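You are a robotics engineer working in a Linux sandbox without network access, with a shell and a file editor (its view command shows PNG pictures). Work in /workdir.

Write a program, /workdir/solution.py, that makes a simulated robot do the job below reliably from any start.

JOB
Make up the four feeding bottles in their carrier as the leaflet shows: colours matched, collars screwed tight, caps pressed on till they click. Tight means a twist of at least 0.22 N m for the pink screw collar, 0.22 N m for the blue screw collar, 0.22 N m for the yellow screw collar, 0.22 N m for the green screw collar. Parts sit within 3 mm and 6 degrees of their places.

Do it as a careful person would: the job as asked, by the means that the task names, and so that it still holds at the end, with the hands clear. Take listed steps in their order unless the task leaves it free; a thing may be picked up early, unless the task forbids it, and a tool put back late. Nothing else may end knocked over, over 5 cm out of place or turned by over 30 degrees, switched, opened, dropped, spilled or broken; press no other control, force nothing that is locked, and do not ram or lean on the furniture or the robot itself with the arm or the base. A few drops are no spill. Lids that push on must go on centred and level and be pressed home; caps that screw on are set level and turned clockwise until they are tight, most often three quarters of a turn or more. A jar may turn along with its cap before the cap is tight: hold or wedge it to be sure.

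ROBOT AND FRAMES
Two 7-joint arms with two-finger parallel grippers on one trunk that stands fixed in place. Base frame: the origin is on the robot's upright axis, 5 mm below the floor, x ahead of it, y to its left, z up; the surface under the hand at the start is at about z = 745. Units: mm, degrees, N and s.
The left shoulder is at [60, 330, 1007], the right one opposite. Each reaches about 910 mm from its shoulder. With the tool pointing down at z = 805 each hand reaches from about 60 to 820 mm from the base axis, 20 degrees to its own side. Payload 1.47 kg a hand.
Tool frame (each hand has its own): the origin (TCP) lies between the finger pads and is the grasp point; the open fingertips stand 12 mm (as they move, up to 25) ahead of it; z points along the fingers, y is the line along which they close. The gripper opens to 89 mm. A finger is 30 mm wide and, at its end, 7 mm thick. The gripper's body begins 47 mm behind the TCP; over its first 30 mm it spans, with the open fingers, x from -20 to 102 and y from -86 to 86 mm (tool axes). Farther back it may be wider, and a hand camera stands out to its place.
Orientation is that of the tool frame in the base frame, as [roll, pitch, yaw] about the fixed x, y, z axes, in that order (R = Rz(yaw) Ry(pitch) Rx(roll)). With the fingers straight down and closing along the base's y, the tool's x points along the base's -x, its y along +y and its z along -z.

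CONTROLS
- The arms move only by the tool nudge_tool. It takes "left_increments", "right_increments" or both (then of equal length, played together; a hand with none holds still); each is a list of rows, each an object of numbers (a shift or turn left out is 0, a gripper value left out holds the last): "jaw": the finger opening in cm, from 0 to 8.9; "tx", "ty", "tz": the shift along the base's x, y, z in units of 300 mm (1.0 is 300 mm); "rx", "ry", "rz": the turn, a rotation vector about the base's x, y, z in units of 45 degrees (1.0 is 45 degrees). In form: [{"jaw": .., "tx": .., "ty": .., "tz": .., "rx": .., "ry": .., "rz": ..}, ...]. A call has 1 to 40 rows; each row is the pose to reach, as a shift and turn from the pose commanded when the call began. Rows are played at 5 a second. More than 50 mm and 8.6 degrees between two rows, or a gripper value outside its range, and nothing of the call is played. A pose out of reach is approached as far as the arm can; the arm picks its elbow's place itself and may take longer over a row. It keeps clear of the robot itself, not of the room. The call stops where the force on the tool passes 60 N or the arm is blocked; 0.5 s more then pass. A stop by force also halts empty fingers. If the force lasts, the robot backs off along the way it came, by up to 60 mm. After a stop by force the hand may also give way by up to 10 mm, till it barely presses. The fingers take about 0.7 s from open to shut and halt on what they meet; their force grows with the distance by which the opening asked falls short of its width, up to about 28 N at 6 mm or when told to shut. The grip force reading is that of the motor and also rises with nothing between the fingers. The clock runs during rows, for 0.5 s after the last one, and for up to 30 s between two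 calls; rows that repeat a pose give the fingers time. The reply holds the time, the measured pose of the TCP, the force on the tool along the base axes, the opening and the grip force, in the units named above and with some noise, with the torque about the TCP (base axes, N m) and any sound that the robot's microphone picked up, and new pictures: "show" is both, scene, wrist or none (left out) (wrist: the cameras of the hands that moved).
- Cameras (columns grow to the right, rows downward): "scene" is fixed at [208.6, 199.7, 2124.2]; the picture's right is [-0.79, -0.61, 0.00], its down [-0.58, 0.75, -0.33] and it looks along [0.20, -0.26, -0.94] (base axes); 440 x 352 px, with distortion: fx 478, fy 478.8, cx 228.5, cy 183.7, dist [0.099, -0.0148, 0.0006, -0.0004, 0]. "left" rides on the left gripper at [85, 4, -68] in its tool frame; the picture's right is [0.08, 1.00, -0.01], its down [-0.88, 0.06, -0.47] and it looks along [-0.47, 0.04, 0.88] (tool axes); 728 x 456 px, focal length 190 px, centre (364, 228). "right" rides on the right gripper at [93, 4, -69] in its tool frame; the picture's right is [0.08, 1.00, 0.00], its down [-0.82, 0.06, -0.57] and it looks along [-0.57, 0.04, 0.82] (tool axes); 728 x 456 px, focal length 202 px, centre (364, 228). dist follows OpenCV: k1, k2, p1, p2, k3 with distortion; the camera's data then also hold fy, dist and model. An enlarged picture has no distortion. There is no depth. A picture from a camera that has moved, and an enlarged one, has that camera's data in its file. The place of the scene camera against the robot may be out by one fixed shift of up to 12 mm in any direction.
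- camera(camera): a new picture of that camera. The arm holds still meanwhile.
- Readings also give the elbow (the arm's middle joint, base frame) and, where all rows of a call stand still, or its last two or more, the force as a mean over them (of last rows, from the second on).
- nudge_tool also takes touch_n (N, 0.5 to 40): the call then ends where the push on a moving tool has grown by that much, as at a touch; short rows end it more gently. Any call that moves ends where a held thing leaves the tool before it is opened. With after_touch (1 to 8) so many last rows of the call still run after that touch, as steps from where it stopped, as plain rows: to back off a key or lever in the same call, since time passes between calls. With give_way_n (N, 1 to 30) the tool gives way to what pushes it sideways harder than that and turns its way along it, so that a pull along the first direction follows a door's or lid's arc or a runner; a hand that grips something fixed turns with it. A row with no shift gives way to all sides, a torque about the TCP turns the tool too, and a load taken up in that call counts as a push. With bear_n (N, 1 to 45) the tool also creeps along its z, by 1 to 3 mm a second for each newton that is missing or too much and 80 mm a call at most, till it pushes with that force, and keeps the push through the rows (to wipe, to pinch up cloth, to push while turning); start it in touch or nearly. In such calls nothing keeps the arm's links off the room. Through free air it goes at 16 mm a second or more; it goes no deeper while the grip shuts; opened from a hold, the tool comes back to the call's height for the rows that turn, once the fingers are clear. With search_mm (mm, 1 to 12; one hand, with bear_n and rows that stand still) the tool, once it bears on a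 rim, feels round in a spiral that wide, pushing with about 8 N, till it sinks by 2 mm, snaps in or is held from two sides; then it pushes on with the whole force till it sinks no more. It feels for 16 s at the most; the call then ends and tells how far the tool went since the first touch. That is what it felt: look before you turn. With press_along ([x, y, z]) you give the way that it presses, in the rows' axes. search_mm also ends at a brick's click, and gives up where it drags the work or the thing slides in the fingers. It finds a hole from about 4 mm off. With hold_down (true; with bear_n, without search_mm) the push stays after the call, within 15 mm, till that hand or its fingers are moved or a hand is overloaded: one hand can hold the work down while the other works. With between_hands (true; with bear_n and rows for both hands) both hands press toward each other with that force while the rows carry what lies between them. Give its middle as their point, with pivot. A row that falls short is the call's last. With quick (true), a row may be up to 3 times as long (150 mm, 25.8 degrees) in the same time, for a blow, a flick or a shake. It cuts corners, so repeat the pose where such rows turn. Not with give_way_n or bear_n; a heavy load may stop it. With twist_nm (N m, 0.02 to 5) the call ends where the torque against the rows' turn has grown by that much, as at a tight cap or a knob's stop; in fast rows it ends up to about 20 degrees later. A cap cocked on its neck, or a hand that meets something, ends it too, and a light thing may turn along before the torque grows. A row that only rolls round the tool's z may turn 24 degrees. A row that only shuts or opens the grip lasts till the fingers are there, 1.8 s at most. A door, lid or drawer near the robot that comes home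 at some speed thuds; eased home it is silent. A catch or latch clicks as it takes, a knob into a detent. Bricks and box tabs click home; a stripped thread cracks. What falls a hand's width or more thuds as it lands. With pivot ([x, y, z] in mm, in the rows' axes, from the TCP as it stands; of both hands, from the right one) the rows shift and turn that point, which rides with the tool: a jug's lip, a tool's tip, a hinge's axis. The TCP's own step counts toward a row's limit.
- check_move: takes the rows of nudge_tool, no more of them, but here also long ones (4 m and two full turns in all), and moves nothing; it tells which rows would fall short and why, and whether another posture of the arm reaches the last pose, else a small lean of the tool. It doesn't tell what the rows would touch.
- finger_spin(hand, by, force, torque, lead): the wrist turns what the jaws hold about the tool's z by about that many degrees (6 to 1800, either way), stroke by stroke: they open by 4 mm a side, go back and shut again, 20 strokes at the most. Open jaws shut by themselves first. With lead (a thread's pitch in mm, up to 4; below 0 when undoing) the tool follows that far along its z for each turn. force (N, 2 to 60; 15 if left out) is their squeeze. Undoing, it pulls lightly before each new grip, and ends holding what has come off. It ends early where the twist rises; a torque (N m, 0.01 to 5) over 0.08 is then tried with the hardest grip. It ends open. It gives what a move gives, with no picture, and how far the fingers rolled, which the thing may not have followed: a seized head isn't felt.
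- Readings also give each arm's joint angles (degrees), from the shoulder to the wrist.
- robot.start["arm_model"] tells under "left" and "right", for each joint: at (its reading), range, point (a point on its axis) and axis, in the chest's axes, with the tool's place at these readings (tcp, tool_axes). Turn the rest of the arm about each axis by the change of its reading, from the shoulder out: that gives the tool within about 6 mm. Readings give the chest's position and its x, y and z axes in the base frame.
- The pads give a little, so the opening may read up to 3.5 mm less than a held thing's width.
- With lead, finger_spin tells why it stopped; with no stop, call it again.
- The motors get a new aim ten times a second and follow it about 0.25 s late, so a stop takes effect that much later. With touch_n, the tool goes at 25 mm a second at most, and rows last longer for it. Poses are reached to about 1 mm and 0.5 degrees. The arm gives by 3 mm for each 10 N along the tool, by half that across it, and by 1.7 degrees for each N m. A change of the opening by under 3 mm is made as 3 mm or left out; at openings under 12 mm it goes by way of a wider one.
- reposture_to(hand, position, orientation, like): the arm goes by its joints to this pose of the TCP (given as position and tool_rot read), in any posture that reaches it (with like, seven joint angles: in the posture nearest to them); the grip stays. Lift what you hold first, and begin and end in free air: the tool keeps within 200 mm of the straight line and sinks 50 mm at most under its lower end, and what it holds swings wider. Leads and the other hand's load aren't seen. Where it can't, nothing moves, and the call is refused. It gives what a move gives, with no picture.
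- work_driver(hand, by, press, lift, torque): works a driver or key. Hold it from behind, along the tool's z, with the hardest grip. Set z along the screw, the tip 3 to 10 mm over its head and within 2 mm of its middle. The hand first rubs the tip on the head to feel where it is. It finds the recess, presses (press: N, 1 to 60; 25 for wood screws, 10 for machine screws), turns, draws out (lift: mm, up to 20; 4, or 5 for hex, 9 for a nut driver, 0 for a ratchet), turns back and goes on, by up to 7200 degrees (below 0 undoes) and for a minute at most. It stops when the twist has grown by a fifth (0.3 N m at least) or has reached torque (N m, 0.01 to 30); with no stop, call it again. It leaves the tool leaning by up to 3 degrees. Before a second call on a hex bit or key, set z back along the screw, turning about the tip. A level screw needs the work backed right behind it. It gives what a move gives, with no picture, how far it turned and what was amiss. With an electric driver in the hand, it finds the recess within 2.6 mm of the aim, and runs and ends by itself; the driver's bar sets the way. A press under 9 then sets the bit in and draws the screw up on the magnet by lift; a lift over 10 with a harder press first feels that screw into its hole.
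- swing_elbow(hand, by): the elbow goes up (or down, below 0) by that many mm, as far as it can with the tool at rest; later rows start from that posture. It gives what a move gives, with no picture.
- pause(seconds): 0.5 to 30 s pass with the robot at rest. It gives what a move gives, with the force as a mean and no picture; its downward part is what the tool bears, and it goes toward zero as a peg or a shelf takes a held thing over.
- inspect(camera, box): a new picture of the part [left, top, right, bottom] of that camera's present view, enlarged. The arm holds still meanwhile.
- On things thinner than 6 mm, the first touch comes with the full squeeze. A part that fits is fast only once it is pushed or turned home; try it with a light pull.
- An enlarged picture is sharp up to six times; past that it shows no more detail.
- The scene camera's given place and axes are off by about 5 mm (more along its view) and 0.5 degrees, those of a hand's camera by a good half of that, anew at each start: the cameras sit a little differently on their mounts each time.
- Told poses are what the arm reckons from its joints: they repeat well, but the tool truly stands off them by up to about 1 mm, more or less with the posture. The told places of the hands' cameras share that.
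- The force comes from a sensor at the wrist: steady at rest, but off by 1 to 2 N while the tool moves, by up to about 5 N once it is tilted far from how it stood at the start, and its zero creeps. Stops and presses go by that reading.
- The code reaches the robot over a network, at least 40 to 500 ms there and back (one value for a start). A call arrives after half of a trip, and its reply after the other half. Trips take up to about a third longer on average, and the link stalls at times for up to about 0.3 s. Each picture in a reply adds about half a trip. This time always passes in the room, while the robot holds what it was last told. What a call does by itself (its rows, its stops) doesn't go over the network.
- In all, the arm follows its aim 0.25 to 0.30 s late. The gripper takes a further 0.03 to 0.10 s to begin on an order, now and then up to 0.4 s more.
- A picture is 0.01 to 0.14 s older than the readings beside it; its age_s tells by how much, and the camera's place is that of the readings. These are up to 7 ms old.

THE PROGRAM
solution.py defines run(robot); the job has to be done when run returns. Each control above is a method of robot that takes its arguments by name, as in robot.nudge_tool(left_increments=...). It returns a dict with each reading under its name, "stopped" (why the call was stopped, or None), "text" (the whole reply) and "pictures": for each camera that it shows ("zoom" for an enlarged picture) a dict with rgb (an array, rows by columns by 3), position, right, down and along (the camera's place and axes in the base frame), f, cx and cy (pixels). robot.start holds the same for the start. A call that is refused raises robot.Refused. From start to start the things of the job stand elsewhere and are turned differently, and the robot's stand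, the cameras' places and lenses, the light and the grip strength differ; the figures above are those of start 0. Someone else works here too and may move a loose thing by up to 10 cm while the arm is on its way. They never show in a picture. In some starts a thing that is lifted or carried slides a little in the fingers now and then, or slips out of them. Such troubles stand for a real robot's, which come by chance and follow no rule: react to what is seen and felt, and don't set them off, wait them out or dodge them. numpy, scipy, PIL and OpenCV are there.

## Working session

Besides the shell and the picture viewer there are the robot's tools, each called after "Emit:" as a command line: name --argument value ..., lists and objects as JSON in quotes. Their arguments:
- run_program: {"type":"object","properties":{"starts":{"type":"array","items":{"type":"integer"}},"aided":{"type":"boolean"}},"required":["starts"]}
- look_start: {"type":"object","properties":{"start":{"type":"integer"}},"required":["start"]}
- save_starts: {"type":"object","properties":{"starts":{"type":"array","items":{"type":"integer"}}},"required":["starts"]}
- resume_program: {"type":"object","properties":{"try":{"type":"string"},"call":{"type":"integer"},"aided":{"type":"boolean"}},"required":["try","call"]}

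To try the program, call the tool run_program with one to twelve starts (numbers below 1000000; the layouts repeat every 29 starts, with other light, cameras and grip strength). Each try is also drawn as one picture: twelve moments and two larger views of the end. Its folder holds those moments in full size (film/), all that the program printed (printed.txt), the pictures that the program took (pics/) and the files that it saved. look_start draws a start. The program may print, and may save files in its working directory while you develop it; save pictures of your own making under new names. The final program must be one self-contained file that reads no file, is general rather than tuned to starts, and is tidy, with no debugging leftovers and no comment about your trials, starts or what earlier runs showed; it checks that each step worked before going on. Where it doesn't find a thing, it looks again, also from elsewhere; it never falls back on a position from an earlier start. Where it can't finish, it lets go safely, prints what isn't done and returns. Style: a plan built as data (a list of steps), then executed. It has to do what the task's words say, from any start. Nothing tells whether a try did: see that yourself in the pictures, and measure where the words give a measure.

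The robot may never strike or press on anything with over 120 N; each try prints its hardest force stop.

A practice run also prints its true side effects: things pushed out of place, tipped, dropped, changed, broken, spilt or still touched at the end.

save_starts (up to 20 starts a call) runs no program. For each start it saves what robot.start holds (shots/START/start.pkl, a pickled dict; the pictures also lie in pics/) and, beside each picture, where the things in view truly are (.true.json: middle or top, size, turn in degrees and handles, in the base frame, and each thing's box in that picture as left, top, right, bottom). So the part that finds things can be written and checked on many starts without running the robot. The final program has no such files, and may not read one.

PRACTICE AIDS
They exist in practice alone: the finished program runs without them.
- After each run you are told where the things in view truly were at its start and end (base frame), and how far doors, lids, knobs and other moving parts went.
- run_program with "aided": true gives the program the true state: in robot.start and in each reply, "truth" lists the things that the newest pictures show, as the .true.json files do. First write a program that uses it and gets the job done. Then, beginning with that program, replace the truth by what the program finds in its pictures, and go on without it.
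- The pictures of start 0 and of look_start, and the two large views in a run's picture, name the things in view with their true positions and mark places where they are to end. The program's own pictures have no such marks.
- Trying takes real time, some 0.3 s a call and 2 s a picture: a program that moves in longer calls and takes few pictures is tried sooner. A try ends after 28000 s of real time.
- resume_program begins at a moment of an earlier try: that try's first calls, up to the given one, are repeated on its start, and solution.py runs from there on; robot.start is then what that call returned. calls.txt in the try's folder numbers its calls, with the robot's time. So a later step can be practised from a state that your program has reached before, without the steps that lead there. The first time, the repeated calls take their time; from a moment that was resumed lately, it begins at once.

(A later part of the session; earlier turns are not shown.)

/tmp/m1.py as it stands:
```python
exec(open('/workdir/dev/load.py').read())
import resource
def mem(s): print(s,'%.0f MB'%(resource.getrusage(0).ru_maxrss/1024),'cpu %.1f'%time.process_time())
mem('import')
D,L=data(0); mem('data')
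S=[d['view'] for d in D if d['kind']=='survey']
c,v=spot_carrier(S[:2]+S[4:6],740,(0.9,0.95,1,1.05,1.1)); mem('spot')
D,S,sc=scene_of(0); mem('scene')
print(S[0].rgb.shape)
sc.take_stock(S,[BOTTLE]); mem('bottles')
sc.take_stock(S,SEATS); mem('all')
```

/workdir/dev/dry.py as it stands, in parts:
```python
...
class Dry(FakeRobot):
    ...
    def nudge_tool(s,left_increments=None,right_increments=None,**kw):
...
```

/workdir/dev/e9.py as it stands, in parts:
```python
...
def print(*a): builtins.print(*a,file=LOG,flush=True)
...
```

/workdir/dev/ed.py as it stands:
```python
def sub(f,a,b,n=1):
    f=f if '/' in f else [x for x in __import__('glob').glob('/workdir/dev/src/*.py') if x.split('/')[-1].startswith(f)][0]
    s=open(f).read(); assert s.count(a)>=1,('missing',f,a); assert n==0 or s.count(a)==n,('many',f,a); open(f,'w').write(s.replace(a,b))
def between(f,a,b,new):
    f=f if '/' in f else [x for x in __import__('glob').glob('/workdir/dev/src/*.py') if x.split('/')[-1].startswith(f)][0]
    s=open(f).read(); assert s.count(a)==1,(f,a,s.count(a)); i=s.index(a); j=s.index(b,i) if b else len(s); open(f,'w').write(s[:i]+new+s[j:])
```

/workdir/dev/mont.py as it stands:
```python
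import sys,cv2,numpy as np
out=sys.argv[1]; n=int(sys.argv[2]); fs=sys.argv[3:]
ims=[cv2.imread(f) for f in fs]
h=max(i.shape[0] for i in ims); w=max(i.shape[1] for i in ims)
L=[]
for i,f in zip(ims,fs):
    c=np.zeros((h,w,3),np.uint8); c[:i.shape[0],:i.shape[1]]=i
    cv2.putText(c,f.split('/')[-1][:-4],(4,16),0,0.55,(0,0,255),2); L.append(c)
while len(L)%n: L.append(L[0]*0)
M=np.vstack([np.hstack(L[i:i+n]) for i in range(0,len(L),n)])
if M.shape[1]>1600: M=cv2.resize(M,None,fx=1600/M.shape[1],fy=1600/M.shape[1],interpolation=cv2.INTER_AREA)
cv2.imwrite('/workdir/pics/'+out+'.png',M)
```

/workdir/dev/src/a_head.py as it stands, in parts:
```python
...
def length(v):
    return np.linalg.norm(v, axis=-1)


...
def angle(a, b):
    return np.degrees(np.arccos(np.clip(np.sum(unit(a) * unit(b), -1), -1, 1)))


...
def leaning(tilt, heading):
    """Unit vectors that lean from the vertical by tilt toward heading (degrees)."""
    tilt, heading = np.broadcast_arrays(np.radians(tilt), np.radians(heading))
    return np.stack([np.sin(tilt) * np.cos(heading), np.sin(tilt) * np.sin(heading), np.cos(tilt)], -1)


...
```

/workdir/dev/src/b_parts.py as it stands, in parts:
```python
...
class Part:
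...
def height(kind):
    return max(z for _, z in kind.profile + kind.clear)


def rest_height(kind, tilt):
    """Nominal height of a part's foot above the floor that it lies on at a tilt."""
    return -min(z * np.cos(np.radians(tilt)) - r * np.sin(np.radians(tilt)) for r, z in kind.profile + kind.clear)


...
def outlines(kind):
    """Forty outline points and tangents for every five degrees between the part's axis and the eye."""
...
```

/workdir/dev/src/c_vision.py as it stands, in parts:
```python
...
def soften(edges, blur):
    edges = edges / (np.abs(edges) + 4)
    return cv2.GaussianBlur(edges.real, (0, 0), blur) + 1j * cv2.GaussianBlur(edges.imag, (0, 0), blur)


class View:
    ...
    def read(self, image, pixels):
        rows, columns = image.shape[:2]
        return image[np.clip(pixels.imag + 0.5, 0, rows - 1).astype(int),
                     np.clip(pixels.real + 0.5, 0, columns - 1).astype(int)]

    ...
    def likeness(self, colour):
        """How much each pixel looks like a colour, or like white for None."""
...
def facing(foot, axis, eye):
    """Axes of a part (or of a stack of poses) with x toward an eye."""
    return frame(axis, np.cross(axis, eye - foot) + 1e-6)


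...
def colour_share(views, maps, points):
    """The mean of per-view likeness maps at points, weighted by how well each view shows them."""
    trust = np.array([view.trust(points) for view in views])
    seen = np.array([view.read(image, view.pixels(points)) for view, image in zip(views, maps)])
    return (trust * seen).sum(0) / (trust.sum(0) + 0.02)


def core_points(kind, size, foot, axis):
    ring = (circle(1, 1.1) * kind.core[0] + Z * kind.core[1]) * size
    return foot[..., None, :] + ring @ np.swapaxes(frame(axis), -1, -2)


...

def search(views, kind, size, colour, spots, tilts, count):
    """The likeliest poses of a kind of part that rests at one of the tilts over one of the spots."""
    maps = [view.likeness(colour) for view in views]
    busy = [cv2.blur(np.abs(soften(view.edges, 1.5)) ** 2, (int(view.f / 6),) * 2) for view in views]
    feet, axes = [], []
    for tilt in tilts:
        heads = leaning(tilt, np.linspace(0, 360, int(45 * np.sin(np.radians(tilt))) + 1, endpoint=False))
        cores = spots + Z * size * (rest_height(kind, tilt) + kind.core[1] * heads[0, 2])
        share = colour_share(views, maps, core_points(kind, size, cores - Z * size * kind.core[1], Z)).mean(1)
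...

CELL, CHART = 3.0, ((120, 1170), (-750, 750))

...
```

```bash
cd /workdir && cat > /tmp/e.py <<'E'
exec(open('dev/ed.py').read())
between('c','def search(views','CELL, CHART','''def in_batches(function, *arrays):
    """A function of rows, applied a few thousand rows at a time to spare memory."""
    return np.concatenate([function(*(a[i:i + 4000] for a in arrays)) for i in range(0, len(arrays[0]), 4000)])


def search(views, kind, size, colour, spots, tilts, count):
    """The likeliest poses of a kind of part that rests at one of the tilts over one of the spots."""
    maps = [view.likeness(colour) for view in views]
    edges = [soften(view.edges, 1.0) for view in views]
    busy = [cv2.blur(np.abs(soften(view.edges, 1.5)) ** 2, (int(view.f / 6),) * 2) for view in views]

    def promise(cores):
        share = colour_share(views, maps, core_points(kind, size, cores - Z * size * kind.core[1], Z)).mean(1)
        return share * np.tanh(colour_share(views, busy, cores) / 0.035) ** 2

    def merit(feet, axes):
        middles = feet + axes * size * height(kind) / 2
        total, weight = np.zeros(len(feet)), np.full(len(feet), 0.05)
        for view, soft in zip(views, edges):
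            trust = view.trust(middles)
            near = trust > 0.1
            table = outlines(kind)[(angle(axes[near], view.eye - middles[near]) / 5).astype(int)]
            table = table @ np.float32(size * facing(feet[near], axes[near], view.eye).transpose(0, 2, 1))[:, None]
            points = np.float32(feet[near])[:, None] + table[:, 0]
            pixels = view.pixels(points)
            run = view.pixels(points + table[:, 1]) - pixels + 1e-6
            total[near] -= trust[near] * (view.read(soft, pixels) * np.conj(run) / run).real.mean(1)
            weight[near] += trust[near] * view.read(view.open, pixels).mean(1)
        return total / weight * np.sqrt(colour_share(views, maps, core_points(kind, size, feet, axes)).mean(1))

    feet, axes = [], []
    for tilt in tilts:
        heads = leaning(tilt, np.linspace(0, 360, int(45 * np.sin(np.radians(tilt))) + 1, endpoint=False))
        cores = spots + Z * size * (rest_height(kind, tilt) + kind.core[1] * heads[0, 2])
        cores = cores[np.argsort(-in_batches(promise, cores))[:int(40000 / len(heads) ** 0.9)]]
        feet.append((cores[:, None] - heads * size * kind.core[1]).reshape(-1, 3))
        axes.append(np.tile(heads, (len(cores), 1)))
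    feet, axes, found = np.vstack(feet), np.vstack(axes), []
    score, middles = in_batches(merit, feet, axes), feet + axes * size * height(kind) / 2
    for _ in range(count):
        i = score.argmax()
        found.append(Part(kind, feet[i].copy(), axes[i].copy(), size, colour, score[i]))
        score[(length(middles - middles[i]) < 15) & (axes @ axes[i] > 0.85)] = -1
    return found


''')
sub('c','''    return cv2.GaussianBlur(edges.real, (0, 0), blur) + 1j * cv2.GaussianBlur(edges.imag, (0, 0), blur)''','''    return cv2.GaussianBlur(edges[..., None].view(np.float32), (0, 0), blur).view(np.complex64)[..., 0]''')
E
python3 /tmp/e.py; OMP_NUM_THREADS=1 python3 /tmp/m1.py | grep -v stock
```

```text
import 98 MB cpu 0.3
data 293 MB cpu 1.0
spot 305 MB cpu 7.6
scene 488 MB cpu 13.4
(456, 728, 3)
   0.0 missing []
bottles 488 MB cpu 24.2
   0.0 missing []
all 488 MB cpu 58.3
```

```bash
cd /workdir && for k in 8 23 5 14 16; do echo == $k; grep -h "placed collar\|top collar\|placed cap" runs/015_start$k/log.txt | cut -c1-150; done; for k in 0 17 23; do echo == 14/$k; grep -h "placed collar\|top collar" runs/014_start$k/log.txt | cut -c1-150; done; grep -v "stops so far" runs/015_start8/log.txt | awk '/placed collar/{f=1} f' | cut -c1-190 | head -40
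```

```text
== 8
 752.6 placed collar yellow left 5.9 [-0.1  0.3  5.9] [ 0.2 -0.2 -0.4]
 761.5 placed collar yellow left 6.9 [ 0.5 -0.4  6.9] [ 0.5 -0.2 -0.4]
 770.9 placed collar yellow left 3.1 [-0.2 -0.1  3.1] [ 0.9 -0.4  0. ]
== 23
 610.9 placed collar green left 0.2 [0.  0.3 0.2] [-0.3 -0.2  1.6]
 615.4 top collar green [ 0.2  0.4 -0.5] tilt 0.1 0.74 0.75
 772.9 placed collar blue left 0.2 [0.1 0.4 0.2] [ 0.2 -0.8  1.5]
 777.4 top collar blue [0.4 0.2 0. ] tilt 0.3 0.75 0.77
 930.9 placed collar yellow left 6.2 [0.2 0.2 6.2] [-0.7 -0.1  0.2]
 940.0 placed collar yellow left 6.2 [0.2 0.4 6.2] [-0.4 -0.2 -0.6]
== 5
== 14
== 16
 627.4 placed collar green left 2.1 [ 0.6 -0.4  2.1] [-1.1  0.9  0.7]
 632.1 top collar green [ 0.  -0.2  1.1] tilt 0.1 0.72 0.72
 833.4 placed collar blue left 2.1 [0.5 0.5 2.1] [-1.4 -0.3  3.4]
 838.2 top collar blue [0.3 0.9 1.2] tilt 0.1 0.75 0.77
1009.4 placed collar yellow left 2.2 [-0.1 -0.1  2.2] [-1.3  1.3  2.3]
1014.3 top collar yellow [0.4 0.2 1.2] tilt 0.1 0.72 0.75
1181.5 placed collar pink left 2.2 [ 0.2 -0.3  2.2] [-0.8  0.4  0.8]
1186.3 top collar pink [ 0.4 -0.1  1.6] tilt 0.1 0.70 0.73
1341.4 placed cap green left 1.4 [0.3 0.2 1.4] [-1.1  0.2  3.5]
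1477.8 placed cap blue left 1.9 [ 0.1 -0.3  1.9] [-0.6  1.3  2.1]
1612.0 placed cap yellow left 1.7 [0.5 0.  1.7] [-1.2  0.7  3.6]
1659.6 placed cap pink left 1.9 [0.3 0.3 1.9] [-0.8  0.5  3.3]
== 14/0
 745.3 placed collar pink left -0.2 [ 0.4 -0.1 -0.2] [-0.2  0.2  2.4]
 749.9 top collar pink [ 1.6 -0.5 -0.1] tilt 0.2 0.65 0.65
== 14/17
 785.9 placed collar pink left 2.1 [0.2 0.4 2.1] [ 0.   0.1 -0.5]
 790.3 top collar pink [ 0.2 -0.2  1.3] tilt 0.1 0.63 0.65
== 14/23
 752.6 placed collar yellow left 5.9 [-0.1  0.3  5.9] [ 0.2 -0.2 -0.4]
 755.7 load [ 0.4 -0.2 -0. ] lean 0.1 0.63 0.63
 755.7 shows collar yellow [627.2 -15.5 924.3] tilt 0.3 match 0.63 colour 0.98
 755.7 carrier [609.5   0.3 735.6] 11.3 0.49
 755.7 shows teat latex [666.2 -36.7 861.6] tilt 0.0 match 0.77 colour 0.95
 761.5    short left [666.5 -37.  880.3] [667.  -37.4 887.9] 0.09
 761.5 placed collar yellow left 6.9 [ 0.5 -0.4  6.9] [ 0.5 -0.2 -0.4]
 764.6 load [-0.4  0.1  0. ] lean 0.1 0.61 0.61
 764.6 shows collar yellow [627.9 -14.7 923.6] tilt 0.1 match 0.61 colour 0.98
 764.6 carrier [609.3   0.5 735.6] 11.2 0.48
 764.6 shows teat latex [666.2 -36.7 861.6] tilt 0.0 match 0.78 colour 0.95
 770.9    short left [666.3 -38.1 880.4] [666.6 -37.3 884.2] 0.12
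 770.9 placed collar yellow left 3.1 [-0.2 -0.1  3.1] [ 0.9 -0.4  0. ]
 774.0 load [ 0.1  0.1 -0.1] lean 0.1 0.58 0.58
 774.0 shows collar yellow [626.8 -15.8 923.2] tilt 0.2 match 0.58 colour 0.97
 774.0 carrier [609.1   0.3 735.6] 11.2 0.49
 774.0 shows teat latex [672.1 -38.6 861.6] tilt 0.0 match 0.32 colour 0.04
 774.0 TROUBLE screw on the collars the yellow pocket is not as it was left
 779.2    short left [575.5 429.5 837.3] [597.1 433.9 886.2] 4.26
 779.2 TROUBLE put on the teats the left hand was held up on its way
 780.7    short left [575.5 429.5 837.3] [597.8 434.2 886.8] 4.13
 780.7    reposture left [575.5 429.5 867.3] [-37.9  13.3  25.6 120.5   4.2  34.3 -27.3] [-14.5  23.9   3.2 126.3   9.6  19.  -30.5]
 782.8    short left [575.5 429.5 837.3] [595.2 433.8 887.6] 3.39
 782.8 TROUBLE put on the teats the left hand did not reach its goal
 784.3    short left [575.5 429.5 837.3] [597.  435.4 887.1] 4.30
 784.3    reposture left [575.5 429.5 867.3] [-27.6  12.2  14.8 120.8   9.1  34.2 -30.7] [-14.5  23.9   3.2 126.3   9.6  19.  -30.5]
 786.3    short left [575.5 429.5 837.3] [595.  435.3 887.6] 3.17
 786.3 TROUBLE put on the teats the left hand did not reach its goal
 787.8    short left [575.5 429.5 837.3] [597.5 436.6 887.2] 3.96
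 787.8    reposture left [575.5 429.5 867.3] [-27.6  12.3  14.9 120.6   8.3  34.3 -29.8] [-14.5  23.9   3.2 126.3   9.6  19.  -30.5]
 789.8    short left [575.5 429.5 837.3] [595.1 435.8 886.3] 3.23
 789.8 TROUBLE put on the teats the left hand did not reach its goal
 791.3    short left [575.5 429.5 837.3] [593.4 438.1 886. ] 3.81
 791.3    reposture left [575.5 429.5 867.3] [-26.8  11.3  14.2 122.6   6.   32.1 -27.8] [-14.5  23.9   3.2 126.3   9.6  19.  -30.5]
 793.3    short left [575.5 429.5 837.3] [575.9 435.5 869.8] 0.96
 793.3 TROUBLE put on the teats the left hand did not reach its goal
 794.8    short left [575.5 429.5 837.3] [582.2 435.4 868.1] 1.76
 794.8    reposture left [575.5 429.5 867.3] [-26.7  12.5  14.1 123.5   5.4  32.4 -27.7] [-14.5  23.9   3.2 126.3   9.6  19.  -30.5]
 796.5    short left [575.5 429.5 837.3] [579.  432.5 866.9] 1.47
 797.6    short left [575.5 429.5 837.3] [579.  433.6 866.9] 1.80
```

```bash
cd /workdir && grep -v "stops so far" runs/015_start23/log.txt | awk '/grasp collar/{f=1} f' | grep -v "stroke\|snug" | cut -c1-190 | head -60; grep -h " load " runs/015_*/log.txt | awk '{print}' | sed 's/\[ */[/' | python3 -c "
import sys,re
for l in sys.stdin:
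    v=[float(x) for x in re.findall(r'-?\d+\.\d*',l)]
    if max(map(abs,v[1:4]))>2 or v[4]>2: print(l.strip())"
```

```text
 600.1 grasp collar width 54.5 opening 54.1 force 27.7 [ 0.  -1.1 -0.1]
 605.0 load [ 0.1 -0.2 -0.6] lean 0.4 0.66 0.66
 605.0 shows collar green [663.9  71.6 919.5] tilt 0.3 match 0.66 colour 0.78
 605.0 carrier [670.4  94.8 745.1] 4.3 0.46
 605.0 shows teat latex [719.9  52.  866.9] tilt 0.0 match 0.81 colour 0.94
 610.9 placed collar green left 0.2 [0.  0.3 0.2] [-0.3 -0.2  1.6]
 615.4 top collar green [ 0.2  0.4 -0.5] tilt 0.1 0.74 0.75
 615.4 shows collar green [720.1  52.3 858.4] tilt 0.1 match 0.74 colour 0.63
 615.4 STEP 17 screw on the collars 0 cpu 99
 615.4 twist green 3.72 right [ 0.   1.  -0.2] [719.9  44.  829.6] [   9.2   70.1    8.    57.    82.9   70.  -125.4] turner tilt 32.00 8
 635.4 holder 51.3 27.5 [ 0.3 -0.5  2.9] [  -3.2   74.6   34.6   57.7   58.1   58.5 -121.5]
 639.8 shows collar green [719.9  52.8 858.5] tilt 0.1 match 0.70 colour 0.64
 714.4    told left ['stopped in row 15 (left hand): the torque grew by the amount asked; the commanded pose is now the measured one']
 714.4    short left [720.   53.6 882.8] [719.3  53.1 882.7] 20.01
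 736.8 screwed green twist 0.55 491.64 [-0.1  0.8 -0.9] 0.33 0.69
 743.7 STEP 18 screw on the collars 0 cpu 100
 743.7 choice 0.44 [512.7 430.  748.6] 0.00 left 12.00 54.47 200 0.19 blue
 754.7 shows collar blue [512.6 431.  749. ] tilt 0.3 match 0.79 colour 0.92
 761.6 grasp collar width 54.5 opening 54.4 force 28.0 [-0.2 -0.8  0.3]
 766.8 load [ 0.1 -0.6 -0.2] lean 0.2 0.62 0.62
 766.8 shows collar blue [670.7 159.5 919.1] tilt 0.2 match 0.62 colour 0.94
 766.8 carrier [670.5  95.  745.1] 4.6 0.58
 766.8 shows teat latex [712.6 143.8 866.9] tilt 0.0 match 0.67 colour 0.92
 772.9 placed collar blue left 0.2 [0.1 0.4 0.2] [ 0.2 -0.8  1.5]
 777.4 top collar blue [0.4 0.2 0. ] tilt 0.3 0.75 0.77
 777.4 shows collar blue [713.1 144.  858.9] tilt 0.3 match 0.75 colour 0.91
 777.4 STEP 19 screw on the collars 0 cpu 102
 777.4 twist blue 4.51 left [-0.  -1.  -0.1] [712.6 153.9 827.1] [ -11.    69.7    8.5   62.5   76.4   88.7 -131.5] turner tilt 40.00 6
 791.3 holder 52.4 27.5 [-0.7 -0.8 -0.3] [ -38.4   90.9   66.9   66.2   16.1   64.6 -112.2]
 796.5 shows collar blue [711.8 142.2 859.4] tilt 0.1 match 0.67 colour 0.93
 883.6    told right ['stopped in row 9 (right hand): the torque grew by the amount asked; the commanded pose is now the measured one']
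 883.6    short right [708.9 141.1 883.6] [709.  139.7 884. ] 21.69
 895.4 screwed blue twist 0.54 493.37 [-1.1 -1.7  0.4] 0.14 0.66
 902.9 STEP 20 screw on the collars 0 cpu 103
 902.9 choice 0.35 [ 603.1 -216.7  751.5] 0.00 right 12.00 54.47 200 0.09 yellow
 913.6 shows collar yellow [ 603.4 -216.5  751.1] tilt 0.2 match 0.81 colour 0.94
 920.6 grasp collar width 54.5 opening 54.1 force 27.6 [-0.2 -0.4  0.7]
 925.3 load [-0.2  0.5 -0.4] lean 0.1 0.66 0.66
 925.3 shows collar yellow [591.1  21.4 919. ] tilt 0.2 match 0.66 colour 0.99
 925.3 carrier [670.9  94.6 745.2] 4.6 0.40
 925.3 shows teat latex [629.7  44.1 866.9] tilt 0.0 match 0.76 colour 0.93
 930.9    short right [630.1  44.7 885.6] [630.3  44.9 892.5] 0.21
 930.9 placed collar yellow left 6.2 [0.2 0.2 6.2] [-0.7 -0.1  0.2]
 934.2 load [ 0.3 -0.3 -0.2] lean 0.9 0.66 0.66
 934.2 shows collar yellow [591.1  22.1 920.1] tilt 0.9 match 0.66 colour 0.99
 934.2 carrier [671.1  95.  745.2] 4.7 0.38
 934.2 shows teat latex [630.2  44.5 866.9] tilt 0.0 match 0.78 colour 0.94
 940.0    short right [630.3  44.6 885.3] [630.5  45.  892.2] 0.32
 940.0 placed collar yellow left 6.2 [0.2 0.4 6.2] [-0.4 -0.2 -0.6]
 943.2 load [0.4 0.2 0.2] lean 0.1 0.58 0.58
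 943.2 shows collar yellow [590.6  22.2 919.8] tilt 1.0 match 0.58 colour 0.97
 943.2 carrier [670.9  94.6 745.2] 4.6 0.42
 943.2 shows teat latex [633.1  46.8 866.9] tilt 0.0 match 0.21 colour 0.27
 943.2 TROUBLE screw on the collars the yellow pocket is not as it was left
 946.7    short right [ 623.1 -236.2  846.3] [ 628.4 -234.5  869.1] 2.21
 946.7 TROUBLE put on the teats the right hand was held up on its way
 948.3    short right [ 623.1 -236.2  846.3] [ 627.2 -235.2  849.5] 0.39
 948.3 TROUBLE put on the teats the right hand was held up on its way
 949.8    short right [ 623.1 -236.2  846.3] [ 625.8 -235.1  849.3] 0.56
 949.8    reposture right [ 623.1 -236.2  876.3] [ -1.7  20.4  11.6 115.9  -8.   30.8   5.2] [  9.5  28.3  -0.1 117.5  -0.6  21.3   0. ]
460.1 load [-0.7 -0.4  2.1] lean 0.6 0.65 0.73
1606.0 load [0.9 -0.   6.1] lean 1.0 0.44 0.89
393.8 load [0.8 -0.8  0.5] lean 2.3 0.79 0.81
663.8 load [1.  0.3 4. ] lean 1.0 0.36 0.53
```

```bash
cd /workdir && ls runs/015_start23/k09* runs/015_start8/k07[5-9]*; python3 dev/mont.py a 2 runs/015_start23/k0934_teat.jpg runs/015_start23/k0943_teat.jpg runs/015_start8/k0764_teat.jpg runs/015_start8/k0774_teat.jpg; grep -n "^\s*[0-9]*\s" runs/015_start23/calls.txt | awk '$0 ~ / 9[234][0-9]\./' | cut -c1-200 | head -20
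```

```text
runs/015_start23/k0913_collar.jpg
runs/015_start23/k0925_collar.jpg
runs/015_start23/k0925_teat.jpg
runs/015_start23/k0934_collar.jpg
runs/015_start23/k0934_teat.jpg
runs/015_start23/k0943_collar.jpg
runs/015_start23/k0943_teat.jpg
runs/015_start23/k0991_cap.jpg
runs/015_start23/k0991_collar.jpg
runs/015_start23/k0991_teat.jpg
runs/015_start8/k0755_collar.jpg
runs/015_start8/k0755_teat.jpg
runs/015_start8/k0764_collar.jpg
runs/015_start8/k0764_teat.jpg
runs/015_start8/k0774_collar.jpg
runs/015_start8/k0774_teat.jpg
405:405 920.6 s nudge_tool
406:406 922.5 s nudge_tool
407:407 925.3 s nudge_tool
408:408 925.4 s inspect
409:409 927.1 s nudge_tool
410:410 930.9 s nudge_tool
411:411 932.5 s nudge_tool
412:412 934.2 s nudge_tool
413:413 934.3 s inspect
414:414 936.1 s nudge_tool
415:415 940.0 s nudge_tool
416:416 941.4 s nudge_tool
417:417 943.2 s nudge_tool
418:418 943.3 s inspect
419:419 946.7 s nudge_tool
420:420 948.3 s nudge_tool
421:421 949.8 s nudge_tool
```

View /workdir/pics/a.png

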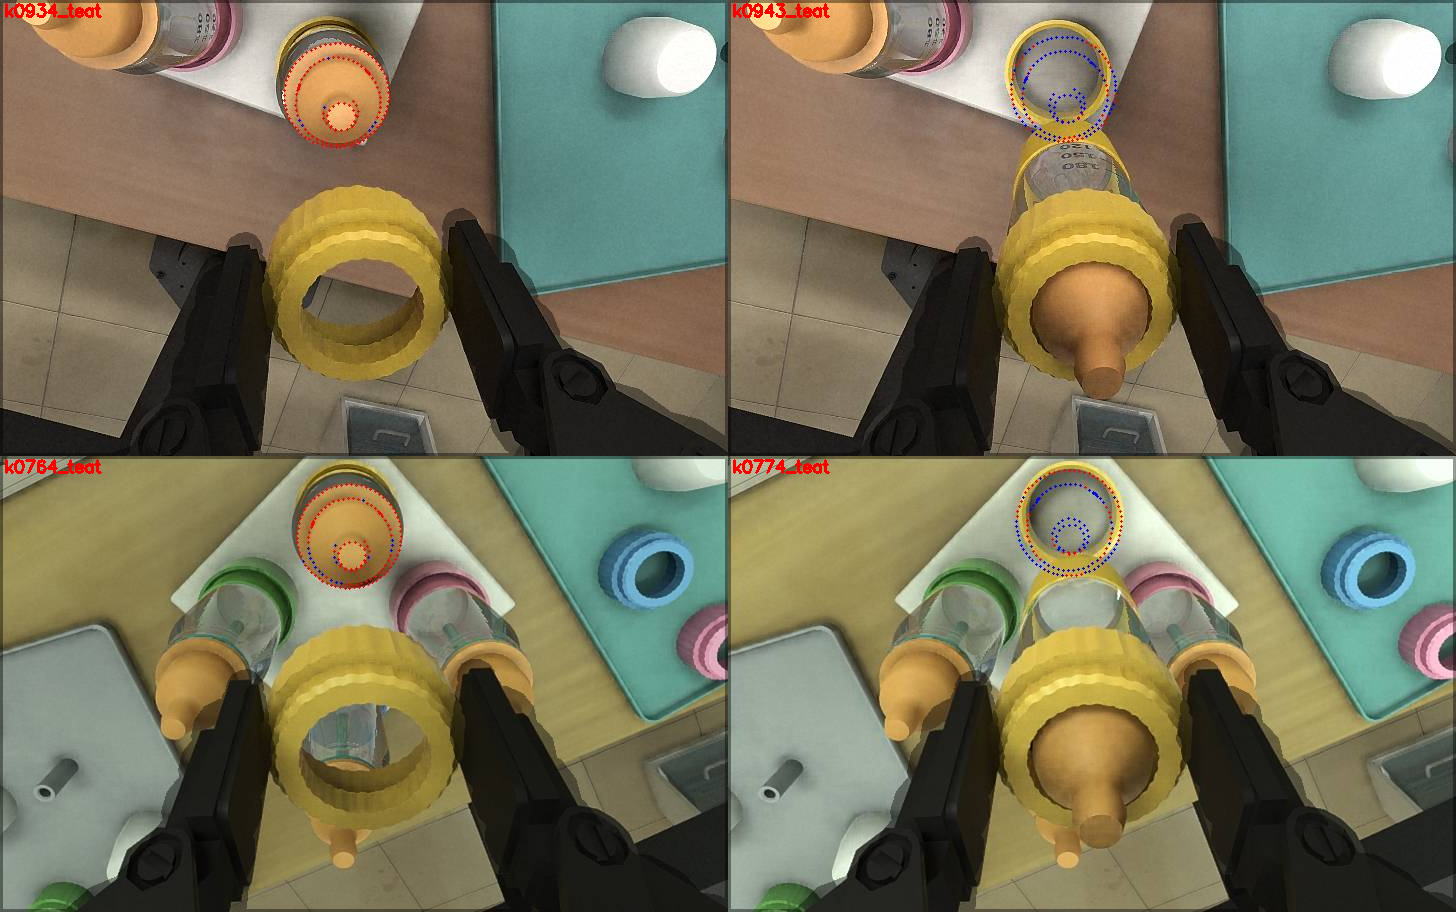

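```bash
cd /workdir && cat > solution.py <<'E'
import numpy as np
def run(robot):
    s=min(('left','right'),key=lambda s:robot.start[s+'_position'][2])
    p0=np.array(robot.start[s+'_position']); aim=[p0.copy()]
    def show(tag,r):
        print(tag,np.round(r[s+'_position']-p0,1),r[s+'_force'],r[s+'_torque'],[x[:100] for x in r['text'].split('\n') if x.startswith('heard') or 'mean' in x],'STOP' if r['stopped'] else '')
        return np.array(r[s+'_position'])-p0
    def go(tag,*ds,**k):
        r=robot.nudge_tool(**{s+'_increments':[dict(zip(('tx','ty','tz'),map(float,(p0+d-aim[0])/300))) for d in ds]},**k)
        aim[0]=np.array(r[s+'_position']) if r['stopped'] else p0+ds[-1]
        return show(tag,r)
    print(robot.start[s+'_tool_rot'])
    show('rest',robot.pause(seconds=2))
    for d in (2,4,6): go('push',*[[0,0,-d]]*5)
    go('up',*[[0,0,3]]*5); show('rest',robot.pause(seconds=2))
    for r in (0,0.8,1.6):
        for a in np.radians(np.arange(0,360,90 if r else 360)):
            x,y=r*np.cos(a),r*np.sin(a)
            if go('peck %.1f %.1f'%(x,y),[x,y,3],[x,y,3],*[[x,y,z] for z in np.arange(1.5,-8,-1.5)],touch_n=4)[2]<-1.5:
                for d in (7,9,11): go('push',*[[x,y,-d]]*5)
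                go('up',*[[x,y,-1]]*5); show('rest',robot.pause(seconds=2)); return
            robot.nudge_tool(**{s+'_increments':[{'tz':3/300}]}); aim[0]=aim[0]+[0,0,3]
E
```

```text
(no output)
```

Emit:
resume_program --try "015_start23" --call 410

```text
start 23: the program ran to its end; ended at 955 s after 12 calls; force stops 0; side effects: fb collar yellow is still touched; picture: runs/017_start23/film.png
truly, at the start (base frame, mm): bottle carrier middle [707.0, 93.0, 762.0], turned 24.0 degrees; pink feeding bottle middle [700.0, 526.0, 803.0], turned 50.0 degrees; vent tube middle [691.0, 420.0, 786.0], turned 105.0 degrees; latex teat middle [584.0, 400.0, 767.0], turned -55.0 degrees; blue feeding bottle middle [757.0, -82.0, 803.0], turned 153.0 degrees; vent tube middle [656.0, 379.0, 786.0], turned -81.0 degrees; latex teat middle [509.0, 369.0, 767.0], turned -141.0 degrees; yellow feeding bottle middle [819.0, -216.0, 803.0], turned 23.0 degrees; vent tube middle [795.0, -157.0, 786.0], turned 19.0 degrees; latex teat middle [679.0, -227.0, 767.0], turned -143.0 degrees; green feeding bottle middle [727.0, 361.0, 803.0], turned 94.0 degrees; vent tube middle [749.0, -216.0, 786.0], turned 137.0 degrees; latex teat middle [640.0, -268.0, 767.0], turned -166.0 degrees; pink screw collar middle [562.0, 485.0, 760.0], turned 20.0 degrees; teat cap middle [638.0, 455.0, 769.0], turned 88.0 degrees; blue screw collar middle [514.0, 431.0, 760.0], turned 49.0 degrees
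truly, at the end (base frame, mm): bottle carrier middle [671.0, 94.0, 762.0], turned 4.0 degrees; pink feeding bottle middle [623.0, 136.0, 809.0], turned 0.0 degrees; vent tube middle [720.0, 52.0, 840.0], turned 66.0 degrees; latex teat middle [720.0, 52.0, 884.0], turned -115.0 degrees; blue feeding bottle middle [713.0, 143.0, 809.0], turned 162.0 degrees; vent tube middle [713.0, 143.0, 840.0], turned -111.0 degrees; latex teat middle [713.0, 143.0, 884.0], turned -92.0 degrees; yellow feeding bottle middle [630.0, 45.0, 813.0], turned 103.0 degrees; vent tube middle [622.0, 137.0, 840.0], turned 49.0 degrees; latex teat middle [630.0, 44.0, 888.0], turned -87.0 degrees; green feeding bottle middle [720.0, 52.0, 809.0], turned 94.0 degrees; vent tube middle [630.0, 44.0, 843.0], turned 153.0 degrees; latex teat middle [623.0, 137.0, 884.0], turned -106.0 degrees; pink screw collar middle [562.0, 485.0, 760.0], turned 20.0 degrees; teat cap middle [638.0, 455.0, 769.0], turned 88.0 degrees; blue screw collar middle [713.0, 143.0, 864.0], turned -118.0 degrees
[179.6, -11.9, 30.0]
rest [ 0.2 -0.1  0.7] [-0.3, -0.3, 0.3] [0.03, -0.03, -0.02] ['left_mean force: [-0.63, -0.37, -0.43]', 'right_mean force: [-0.45, -0.27, 0.35]'] 
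push [0.2 0.2 0.3] [-0.8, -0.3, 3.2] [0.03, 0.03, -0.02] ['left_mean force: [-0.64, -0.4, -0.41]', 'right_mean force: [-0.87, -0.28, 2.93]'] 
push [ 0.1  0.1 -3.7] [-0.3, -0.1, -0.6] [0.0, -0.03, -0.03] ['left_mean force: [-0.66, -0.4, -0.41]', 'right_mean force: [-0.63, 0.01, 1.87]'] 
push [ 0.4  0.4 -4. ] [-0.9, -0.1, 3.0] [-0.04, -0.04, -0.04] ['left_mean force: [-0.66, -0.44, -0.43]', 'right_mean force: [-1.01, -0.16, 2.7]'] 
up [-0.2  0.2  3.5] [-0.3, 0.2, -0.7] [-0.05, -0.03, -0.04] ['left_mean force: [-0.66, -0.43, -0.43]', 'right_mean force: [-0.31, 0.03, -0.62]'] 
rest [-0.2  0.3  3.6] [-0.1, 0.1, -0.7] [-0.02, -0.01, -0.03] ['left_mean force: [-0.63, -0.42, -0.42]', 'right_mean force: [-0.2, 0.07, -0.73]'] 
peck 0.0 0.0 [ 0.2  0.4 -4. ] [-0.9, -0.7, 3.3] [-0.01, 0.01, -0.01] [] 
push [ 0.2  0.5 -4. ] [-0.7, -0.8, 3.4] [0.04, 0.02, 0.0] ['left_mean force: [-0.63, -0.42, -0.47]', 'right_mean force: [-0.9, -0.64, 3.29]'] 
push [ 0.1  0.3 -4.1] [-1.5, -0.6, 5.2] [0.01, 0.02, -0.02] ['left_mean force: [-0.57, -0.41, -0.46]', 'right_mean force: [-1.43, -0.5, 5.23]'] 
push [ 0.3  0.6 -4.1] [-2.4, -1.4, 7.8] [0.0, 0.06, -0.03] ['left_mean force: [-0.56, -0.45, -0.53]', 'right_mean force: [-2.58, -1.39, 7.92]'] 
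up [ 0.4 -0.5 -0.4] [-0.4, 0.4, -0.6] [-0.07, -0.06, -0.04] ['left_mean force: [-0.59, -0.43, -0.52]', 'right_mean force: [-0.37, 0.01, -0.6]'] 
rest [ 0.4 -0.5 -0.4] [-0.4, 0.1, -0.7] [-0.01, -0.06, -0.03] ['left_mean force: [-0.57, -0.46, -0.52]', 'right_mean force: [-0.35, 0.16, -0.68]']
```

```bash
cd /workdir && cat > solution.py <<'E'
import numpy as np
def run(robot):
    f=open('out.txt','w')
    def show(tag,r):
        print(tag,r['time_s'],r['right_position'],r['right_tool_rot'],r['right_force'],[x[:150] for x in r['text'].split('\n') if not x.startswith(('left_','right_','right joints','chest','time_s','truth','arm_model','stops so'))],file=f,flush=True)
        return r
    from scipy.spatial.transform import Rotation as Rot
    p0=np.array(robot.start['right_position']); R0=Rot.from_euler('xyz',robot.start['right_tool_rot'],degrees=True)
    def row(d,w=(0,0,0)): return dict(zip(('tx','ty','tz','rx','ry','rz'),map(float,[*np.divide(d,300),*np.divide(w,45)])))
    def off(r): return (p0-r['right_position']),(R0*Rot.from_euler('xyz',r['right_tool_rot'],degrees=True).inv()).as_rotvec(degrees=True)
    def reset(r):
        while r['right_force'][2]>2.5 or r['right_position'][2]<p0[2]+2: r=robot.nudge_tool(right_increments=[row([0,0,6]),row([0,0,12])])
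        d,w=off(r); r=robot.nudge_tool(right_increments=[row(d+[0,0,3],w)]*2)
        return show('touch',robot.nudge_tool(right_increments=[row([0,0,-2*k]) for k in range(1,8)],touch_n=3))
    r=robot.start
    for F in (30,34,37,40,43,45):
        r=show(F,robot.nudge_tool(right_increments=[{}]*8,bear_n=F,press_along=[0,0,-1]))
        if r['stopped']: break
    r=reset(r); c=np.zeros(6); F0=4
    for F in (12,24,32,37,41,45):
        d,w=off(r); want=(c+np.r_[d[:2],0,w])*F/max(r['right_force'][2],F0) if F0>4 else c
        s=want-c; c=want; F0=F
        r=show('c%d'%F,robot.nudge_tool(right_increments=[row(s[:3]*k,s[3:]*k) for k in (.3,.55,.75,.9,1,1,1,1)],bear_n=F,press_along=[0,0,-1]))
        if r['stopped']: break
    print(c,file=f)
    r=reset(r)
    r=show('touch40',robot.nudge_tool(right_increments=[row(np.r_[c[:2],-50]*k/20,c[3:]*k/20) for k in range(1,21)],touch_n=40))
    r=reset(r)
    r=show('fast',robot.nudge_tool(right_increments=[row(np.r_[c[:2],-50]*k,c[3:]*k) for k in (.3,.6,1,1,.6,.3)]))
    r=reset(r)
    r=show('toolz45',robot.nudge_tool(right_increments=[row(np.r_[c[:2],0]*k,c[3:]*k) for k in (.3,.55,.75,.9,1,1,1,1)],bear_n=45,press_along=[0,0,-1]))
    r=reset(r)
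E
```

```text
(no output)
```

Emit:
resume_program --try "015_start16" --call 564

```text
start 16: the program ran to its end; ended at 1401 s after 26 calls; force stops 0; side effects: fb cap2 is still touched; picture: runs/018_start16/film.png
truly, at the start (base frame, mm): bottle carrier middle [695.0, -58.0, 752.0], turned 7.0 degrees; pink feeding bottle middle [731.0, 104.0, 794.0], turned 49.0 degrees; vent tube middle [784.0, 213.0, 752.0], turned -18.0 degrees; latex teat middle [614.0, 248.0, 757.0], turned -45.0 degrees; blue feeding bottle middle [708.0, -247.0, 794.0], turned 67.0 degrees; vent tube middle [678.0, 175.0, 776.0], turned -46.0 degrees; latex teat middle [555.0, 258.0, 757.0], turned -56.0 degrees; yellow feeding bottle middle [691.0, -403.0, 794.0], turned 104.0 degrees; vent tube middle [759.0, -321.0, 753.0], turned 80.0 degrees; latex teat middle [551.0, -329.0, 757.0], turned 23.0 degrees; green feeding bottle middle [792.0, 299.0, 794.0], turned -158.0 degrees; vent tube middle [607.0, -365.0, 776.0], turned 127.0 degrees; latex teat middle [503.0, -373.0, 757.0], turned 126.0 degrees; pink screw collar middle [556.0, -268.0, 750.0], turned 59.0 degrees; teat cap middle [720.0, 260.0, 759.0], turned -45.0 degrees; blue screw collar middle [495.0, -303.0, 750.0], turned -47.0 degrees
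truly, at the end (base frame, mm): bottle carrier middle [695.0, -57.0, 752.0], turned 7.0 degrees; pink feeding bottle middle [643.0, -16.0, 800.0], turned 37.0 degrees; latex teat middle [735.0, -5.0, 877.0], turned -65.0 degrees; blue feeding bottle middle [735.0, -5.0, 800.0], turned 96.0 degrees; vent tube middle [655.0, -108.0, 831.0], turned -74.0 degrees; latex teat middle [643.0, -15.0, 877.0], turned -73.0 degrees; yellow feeding bottle middle [655.0, -108.0, 800.0], turned 139.0 degrees; vent tube middle [643.0, -16.0, 831.0], turned 144.0 degrees; latex teat middle [655.0, -108.0, 877.0], turned 103.0 degrees; green feeding bottle middle [747.0, -98.0, 800.0], turned 174.0 degrees; pink screw collar middle [643.0, -16.0, 856.0], turned 172.0 degrees; teat cap middle [720.0, 260.0, 759.0], turned -45.0 degrees; blue screw collar middle [735.0, -5.0, 856.0], turned 70.0 degrees; teat cap middle [581.0, 170.0, 759.0], turned -83.0 degrees; yellow screw collar middle [655.0, -108.0, 856.0], turned 176.0 degrees; teat cap middle [747.0, -98.0, 881.0], turned 4.0 degrees
```

```bash
cd /workdir && cat runs/018_start16/out.txt
```

```text
30 1354.2 [755.1, -93.9, 930.9] [179.9, -23.9, 20.1] [-4.2, -1.2, 29.2] []
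34 1356.6 [755.4, -94.3, 930.8] [179.9, -24.2, 20.1] [-4.9, -1.2, 34.0] []
37 1359.4 [757.0, -93.7, 931.8] [179.8, -24.3, 20.1] [-1.7, 0.3, 3.5] ['heard: snap', 'stopped in row 8 (right hand): the arm was blocked (hand on something outside); the commanded pose is now the measured one']
touch 1363.8 [751.4, -95.3, 930.8] [-179.9, -21.8, 20.0] [-0.9, 0.4, 1.3] ["stopped in row 5 (right hand): the force on the tool changed by as much as was asked; the commanded pose now lies on the row's line, as far along as t"]
c12 1366.1 [753.0, -94.8, 930.5] [-179.9, -22.6, 20.0] [-2.5, 0.4, 11.9] []
c24 1368.5 [751.7, -95.1, 930.0] [-180.0, -22.7, 20.1] [-1.2, 0.7, 24.3] []
c32 1370.8 [751.5, -95.4, 929.8] [-179.9, -22.8, 20.1] [-1.0, 0.8, 32.0] []
c37 1373.7 [752.4, -95.5, 930.6] [-179.7, -21.8, 19.6] [-1.4, 0.6, 3.9] ['stopped in row 8 (right hand): the arm was blocked (hand on something outside); the commanded pose is now the measured one']
[-7.7345036  -3.42878086  0.         -0.97922614  3.09760442 -0.20986219]
touch 1377.8 [751.8, -95.3, 930.9] [-179.9, -22.3, 20.2] [-1.1, 0.7, 1.3] ["stopped in row 5 (right hand): the force on the tool changed by as much as was asked; the commanded pose now lies on the row's line, as far along as t"]
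touch40 1382.6 [753.3, -95.1, 931.0] [180.0, -22.5, 19.9] [-1.8, 0.3, 4.1] ["stopped in row 20 (right hand): the force on the tool changed by as much as was asked; the commanded pose now lies on the row's line, as far along as "]
touch 1386.8 [751.2, -95.4, 930.8] [-179.8, -22.0, 19.8] [-1.3, 0.9, 1.1] ["stopped in row 5 (right hand): the force on the tool changed by as much as was asked; the commanded pose now lies on the row's line, as far along as t"]
fast 1389.0 [751.4, -95.4, 930.4] [-179.7, -22.2, 19.8] [-1.6, 0.6, 13.6] []
touch 1394.3 [751.1, -95.2, 930.6] [-179.7, -22.2, 19.8] [-1.1, 0.9, 1.3] ["stopped in row 5 (right hand): the force on the tool changed by as much as was asked; the commanded pose now lies on the row's line, as far along as t"]
toolz45 1397.1 [752.2, -95.1, 930.9] [-179.7, -22.2, 19.9] [-1.4, 0.5, 3.9] ['stopped in row 8 (right hand): the arm was blocked (hand on something outside); the commanded pose is now the measured one']
touch 1401.2 [751.7, -95.0, 931.0] [-179.8, -22.1, 19.9] [-1.1, 0.5, 1.1] ["stopped in row 5 (right hand): the force on the tool changed by as much as was asked; the commanded pose now lies on the row's line, as far along as t"]
```

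```bash
cd /workdir && cat > dev/shows.py <<'E'
import glob,re,sys,collections
import numpy as np
A=collections.defaultdict(list)
for pat in sys.argv[1:]:
  for f in glob.glob(f'/workdir/runs/{pat}*/log.txt'):
    for l in open(f):
        m=re.match(r'\s*([\d.]+) shows (\w+) .*match (\S+) colour (\S+)',l)
        if m: A[m[2]].append((float(m[3]),float(m[4]),f.split('/')[-2][1:].replace('start','')+'@'+m[1].split('.')[0]))
for k,v in A.items():
    v.sort(key=lambda a:a[0]+0.8*min(a[1],.28)); print(k,len(v),' '.join('%.2f/%.2f:%s'%a for a in v if 0.42<a[0]+0.8*min(a[1],.28)<(0.64 if k=='bottle' else 0.74)))
E
python3 dev/shows.py 014 015
```

```text
bottle 140 0.41/0.03:15_8@412
ring 39 
tube 131 0.73/0.00:15_14@448
teat 139 0.21/0.27:15_23@943 0.43/0.00:15_5@546 0.43/0.00:15_14@672 0.44/0.00:15_14@710 0.45/0.00:15_5@973 0.45/0.00:15_14@648 0.45/0.00:15_14@710 0.45/0.00:15_14@772 0.45/0.00:15_14@837 0.46/0.00:15_5@829 0.46/0.00:15_5@876 0.46/0.00:15_5@876 0.46/0.00:15_5@1018 0.46/0.00:15_14@648 0.46/0.00:15_14@710 0.46/0.00:15_14@772 0.46/0.00:15_14@901 0.46/0.00:15_14@927 0.47/0.00:15_5@546 0.47/0.00:15_5@730 0.47/0.00:15_5@730 0.47/0.00:15_5@948 0.47/0.00:15_5@1018 0.47/0.00:15_14@772 0.47/0.00:15_14@901 0.48/0.00:15_5@629 0.48/0.00:15_5@800 0.49/0.00:15_14@648 0.49/0.00:15_14@901 0.49/0.00:15_14@901 0.50/0.00:15_14@648 0.50/0.00:15_14@837 0.51/0.00:15_5@800 0.51/0.00:15_5@948 0.51/0.00:15_14@710 0.51/0.00:15_14@772 0.51/0.00:15_14@837 0.52/0.00:15_5@629 0.53/0.00:15_14@837 0.54/0.00:15_5@546 0.35/0.97:15_5@754 0.36/0.97:15_5@900 0.36/0.97:15_5@1044 0.47/0.94:15_23@509
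collar 66 
cap 29 0.44/0.04:15_23@1099 0.32/0.20:15_16@1416 0.38/0.14:15_16@1555 0.59/0.06:15_23@991
```

```bash
cd /workdir && grep -h "shows bottle" runs/01[45]*/log.txt | awk '{print $(NF-2)}' | sort -n | head -12 | xargs; grep -h "shows cap" runs/015_start16/log.txt | awk '{print $(NF-2)"/"$NF}' | xargs; awk '$1>425 && $1<452' runs/015_start14/log.txt | cut -c1-170; awk '$1>500 && $1<512' runs/015_start23/log.txt | cut -c1-170;  awk '$1>745 && $1<756' runs/015_start5/log.txt | cut -c1-170; python3 dev/mont.py a 2 runs/015_start14/k0448_tube.jpg runs/015_start23/k0509_teat.jpg runs/015_start5/k0754_teat.jpg runs/015_start8/k0412_bottle.jpg
```

```text
0.41 0.51 0.52 0.52 0.55 0.55 0.55 0.55 0.56 0.56 0.56 0.56
0.76/0.78 0.82/0.69 0.73/0.79 0.70/0.87 0.29/0.13 0.32/0.20 0.32/0.08 0.73/0.87 0.93/0.84 0.82/0.68 0.68/0.89 0.69/0.88 0.38/0.14 0.31/0.04 0.76/0.86 0.83/0.81 0.89/0.75 0.83/0.73 0.82/0.76 0.79/0.76 0.88/0.68 0.84/0.80 0.79/0.81
 427.2 shows tube teal [681.5 493.3 816.3] tilt 135.5 match 0.83 colour 0.95
 433.0 grasp tube width 8.2 opening 8.4 force 27.8 [ 0.5 -0.4  0.7]
 434.9 handover [ 470.3   20.  1034.9] [-0.1 -1.  -0. ] [ 470.   -51.7 1057.3] [ 0.   0.9 -0.3] [  8.7   6.7   0.8 129.7  93.   84.6  53. ] [ 10.2  -6.   -0.4 129.8  78.1
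 448.3 load [ 0.2 -0.   0.1] lean 0.2 0.73 0.79
 448.3 shows tube teal [ 470.2   35.5 1024.9] tilt 70.1 match 0.73 colour 0.00
 448.3 shows tube teal [ 470.4   35.6 1026.2] tilt 69.6 match 0.86 colour 0.94
 504.6    told left ['stopped in row 1 (left hand): the held thing left the tool; the commanded pose is now the measured one']
 504.6    short left [507.7 369.4 782. ] [507.5 369.4 782.4] 0.24
 504.6 grasp teat width 31.5 opening 29.6 force 0.9 [ 0.3 -0.7  0.3]
 509.9 load [-0.6 -0.4  0.3] lean 0.1 0.47 0.51
 509.9 shows teat latex [711.6 143.4 926.1] tilt 0.1 match 0.47 colour 0.94
 509.9 carrier [670.2  94.1 745. ] 4.2 0.59
 509.9 shows tube teal [712.4 142.9 803.2] tilt 0.0 match 0.62 colour 0.95
 754.6 shows teat latex [389.1 539.5 752.3] tilt 0.1 match 0.35 colour 0.97
 754.6 TROUBLE put on the teats the teat is not where it was seen
```

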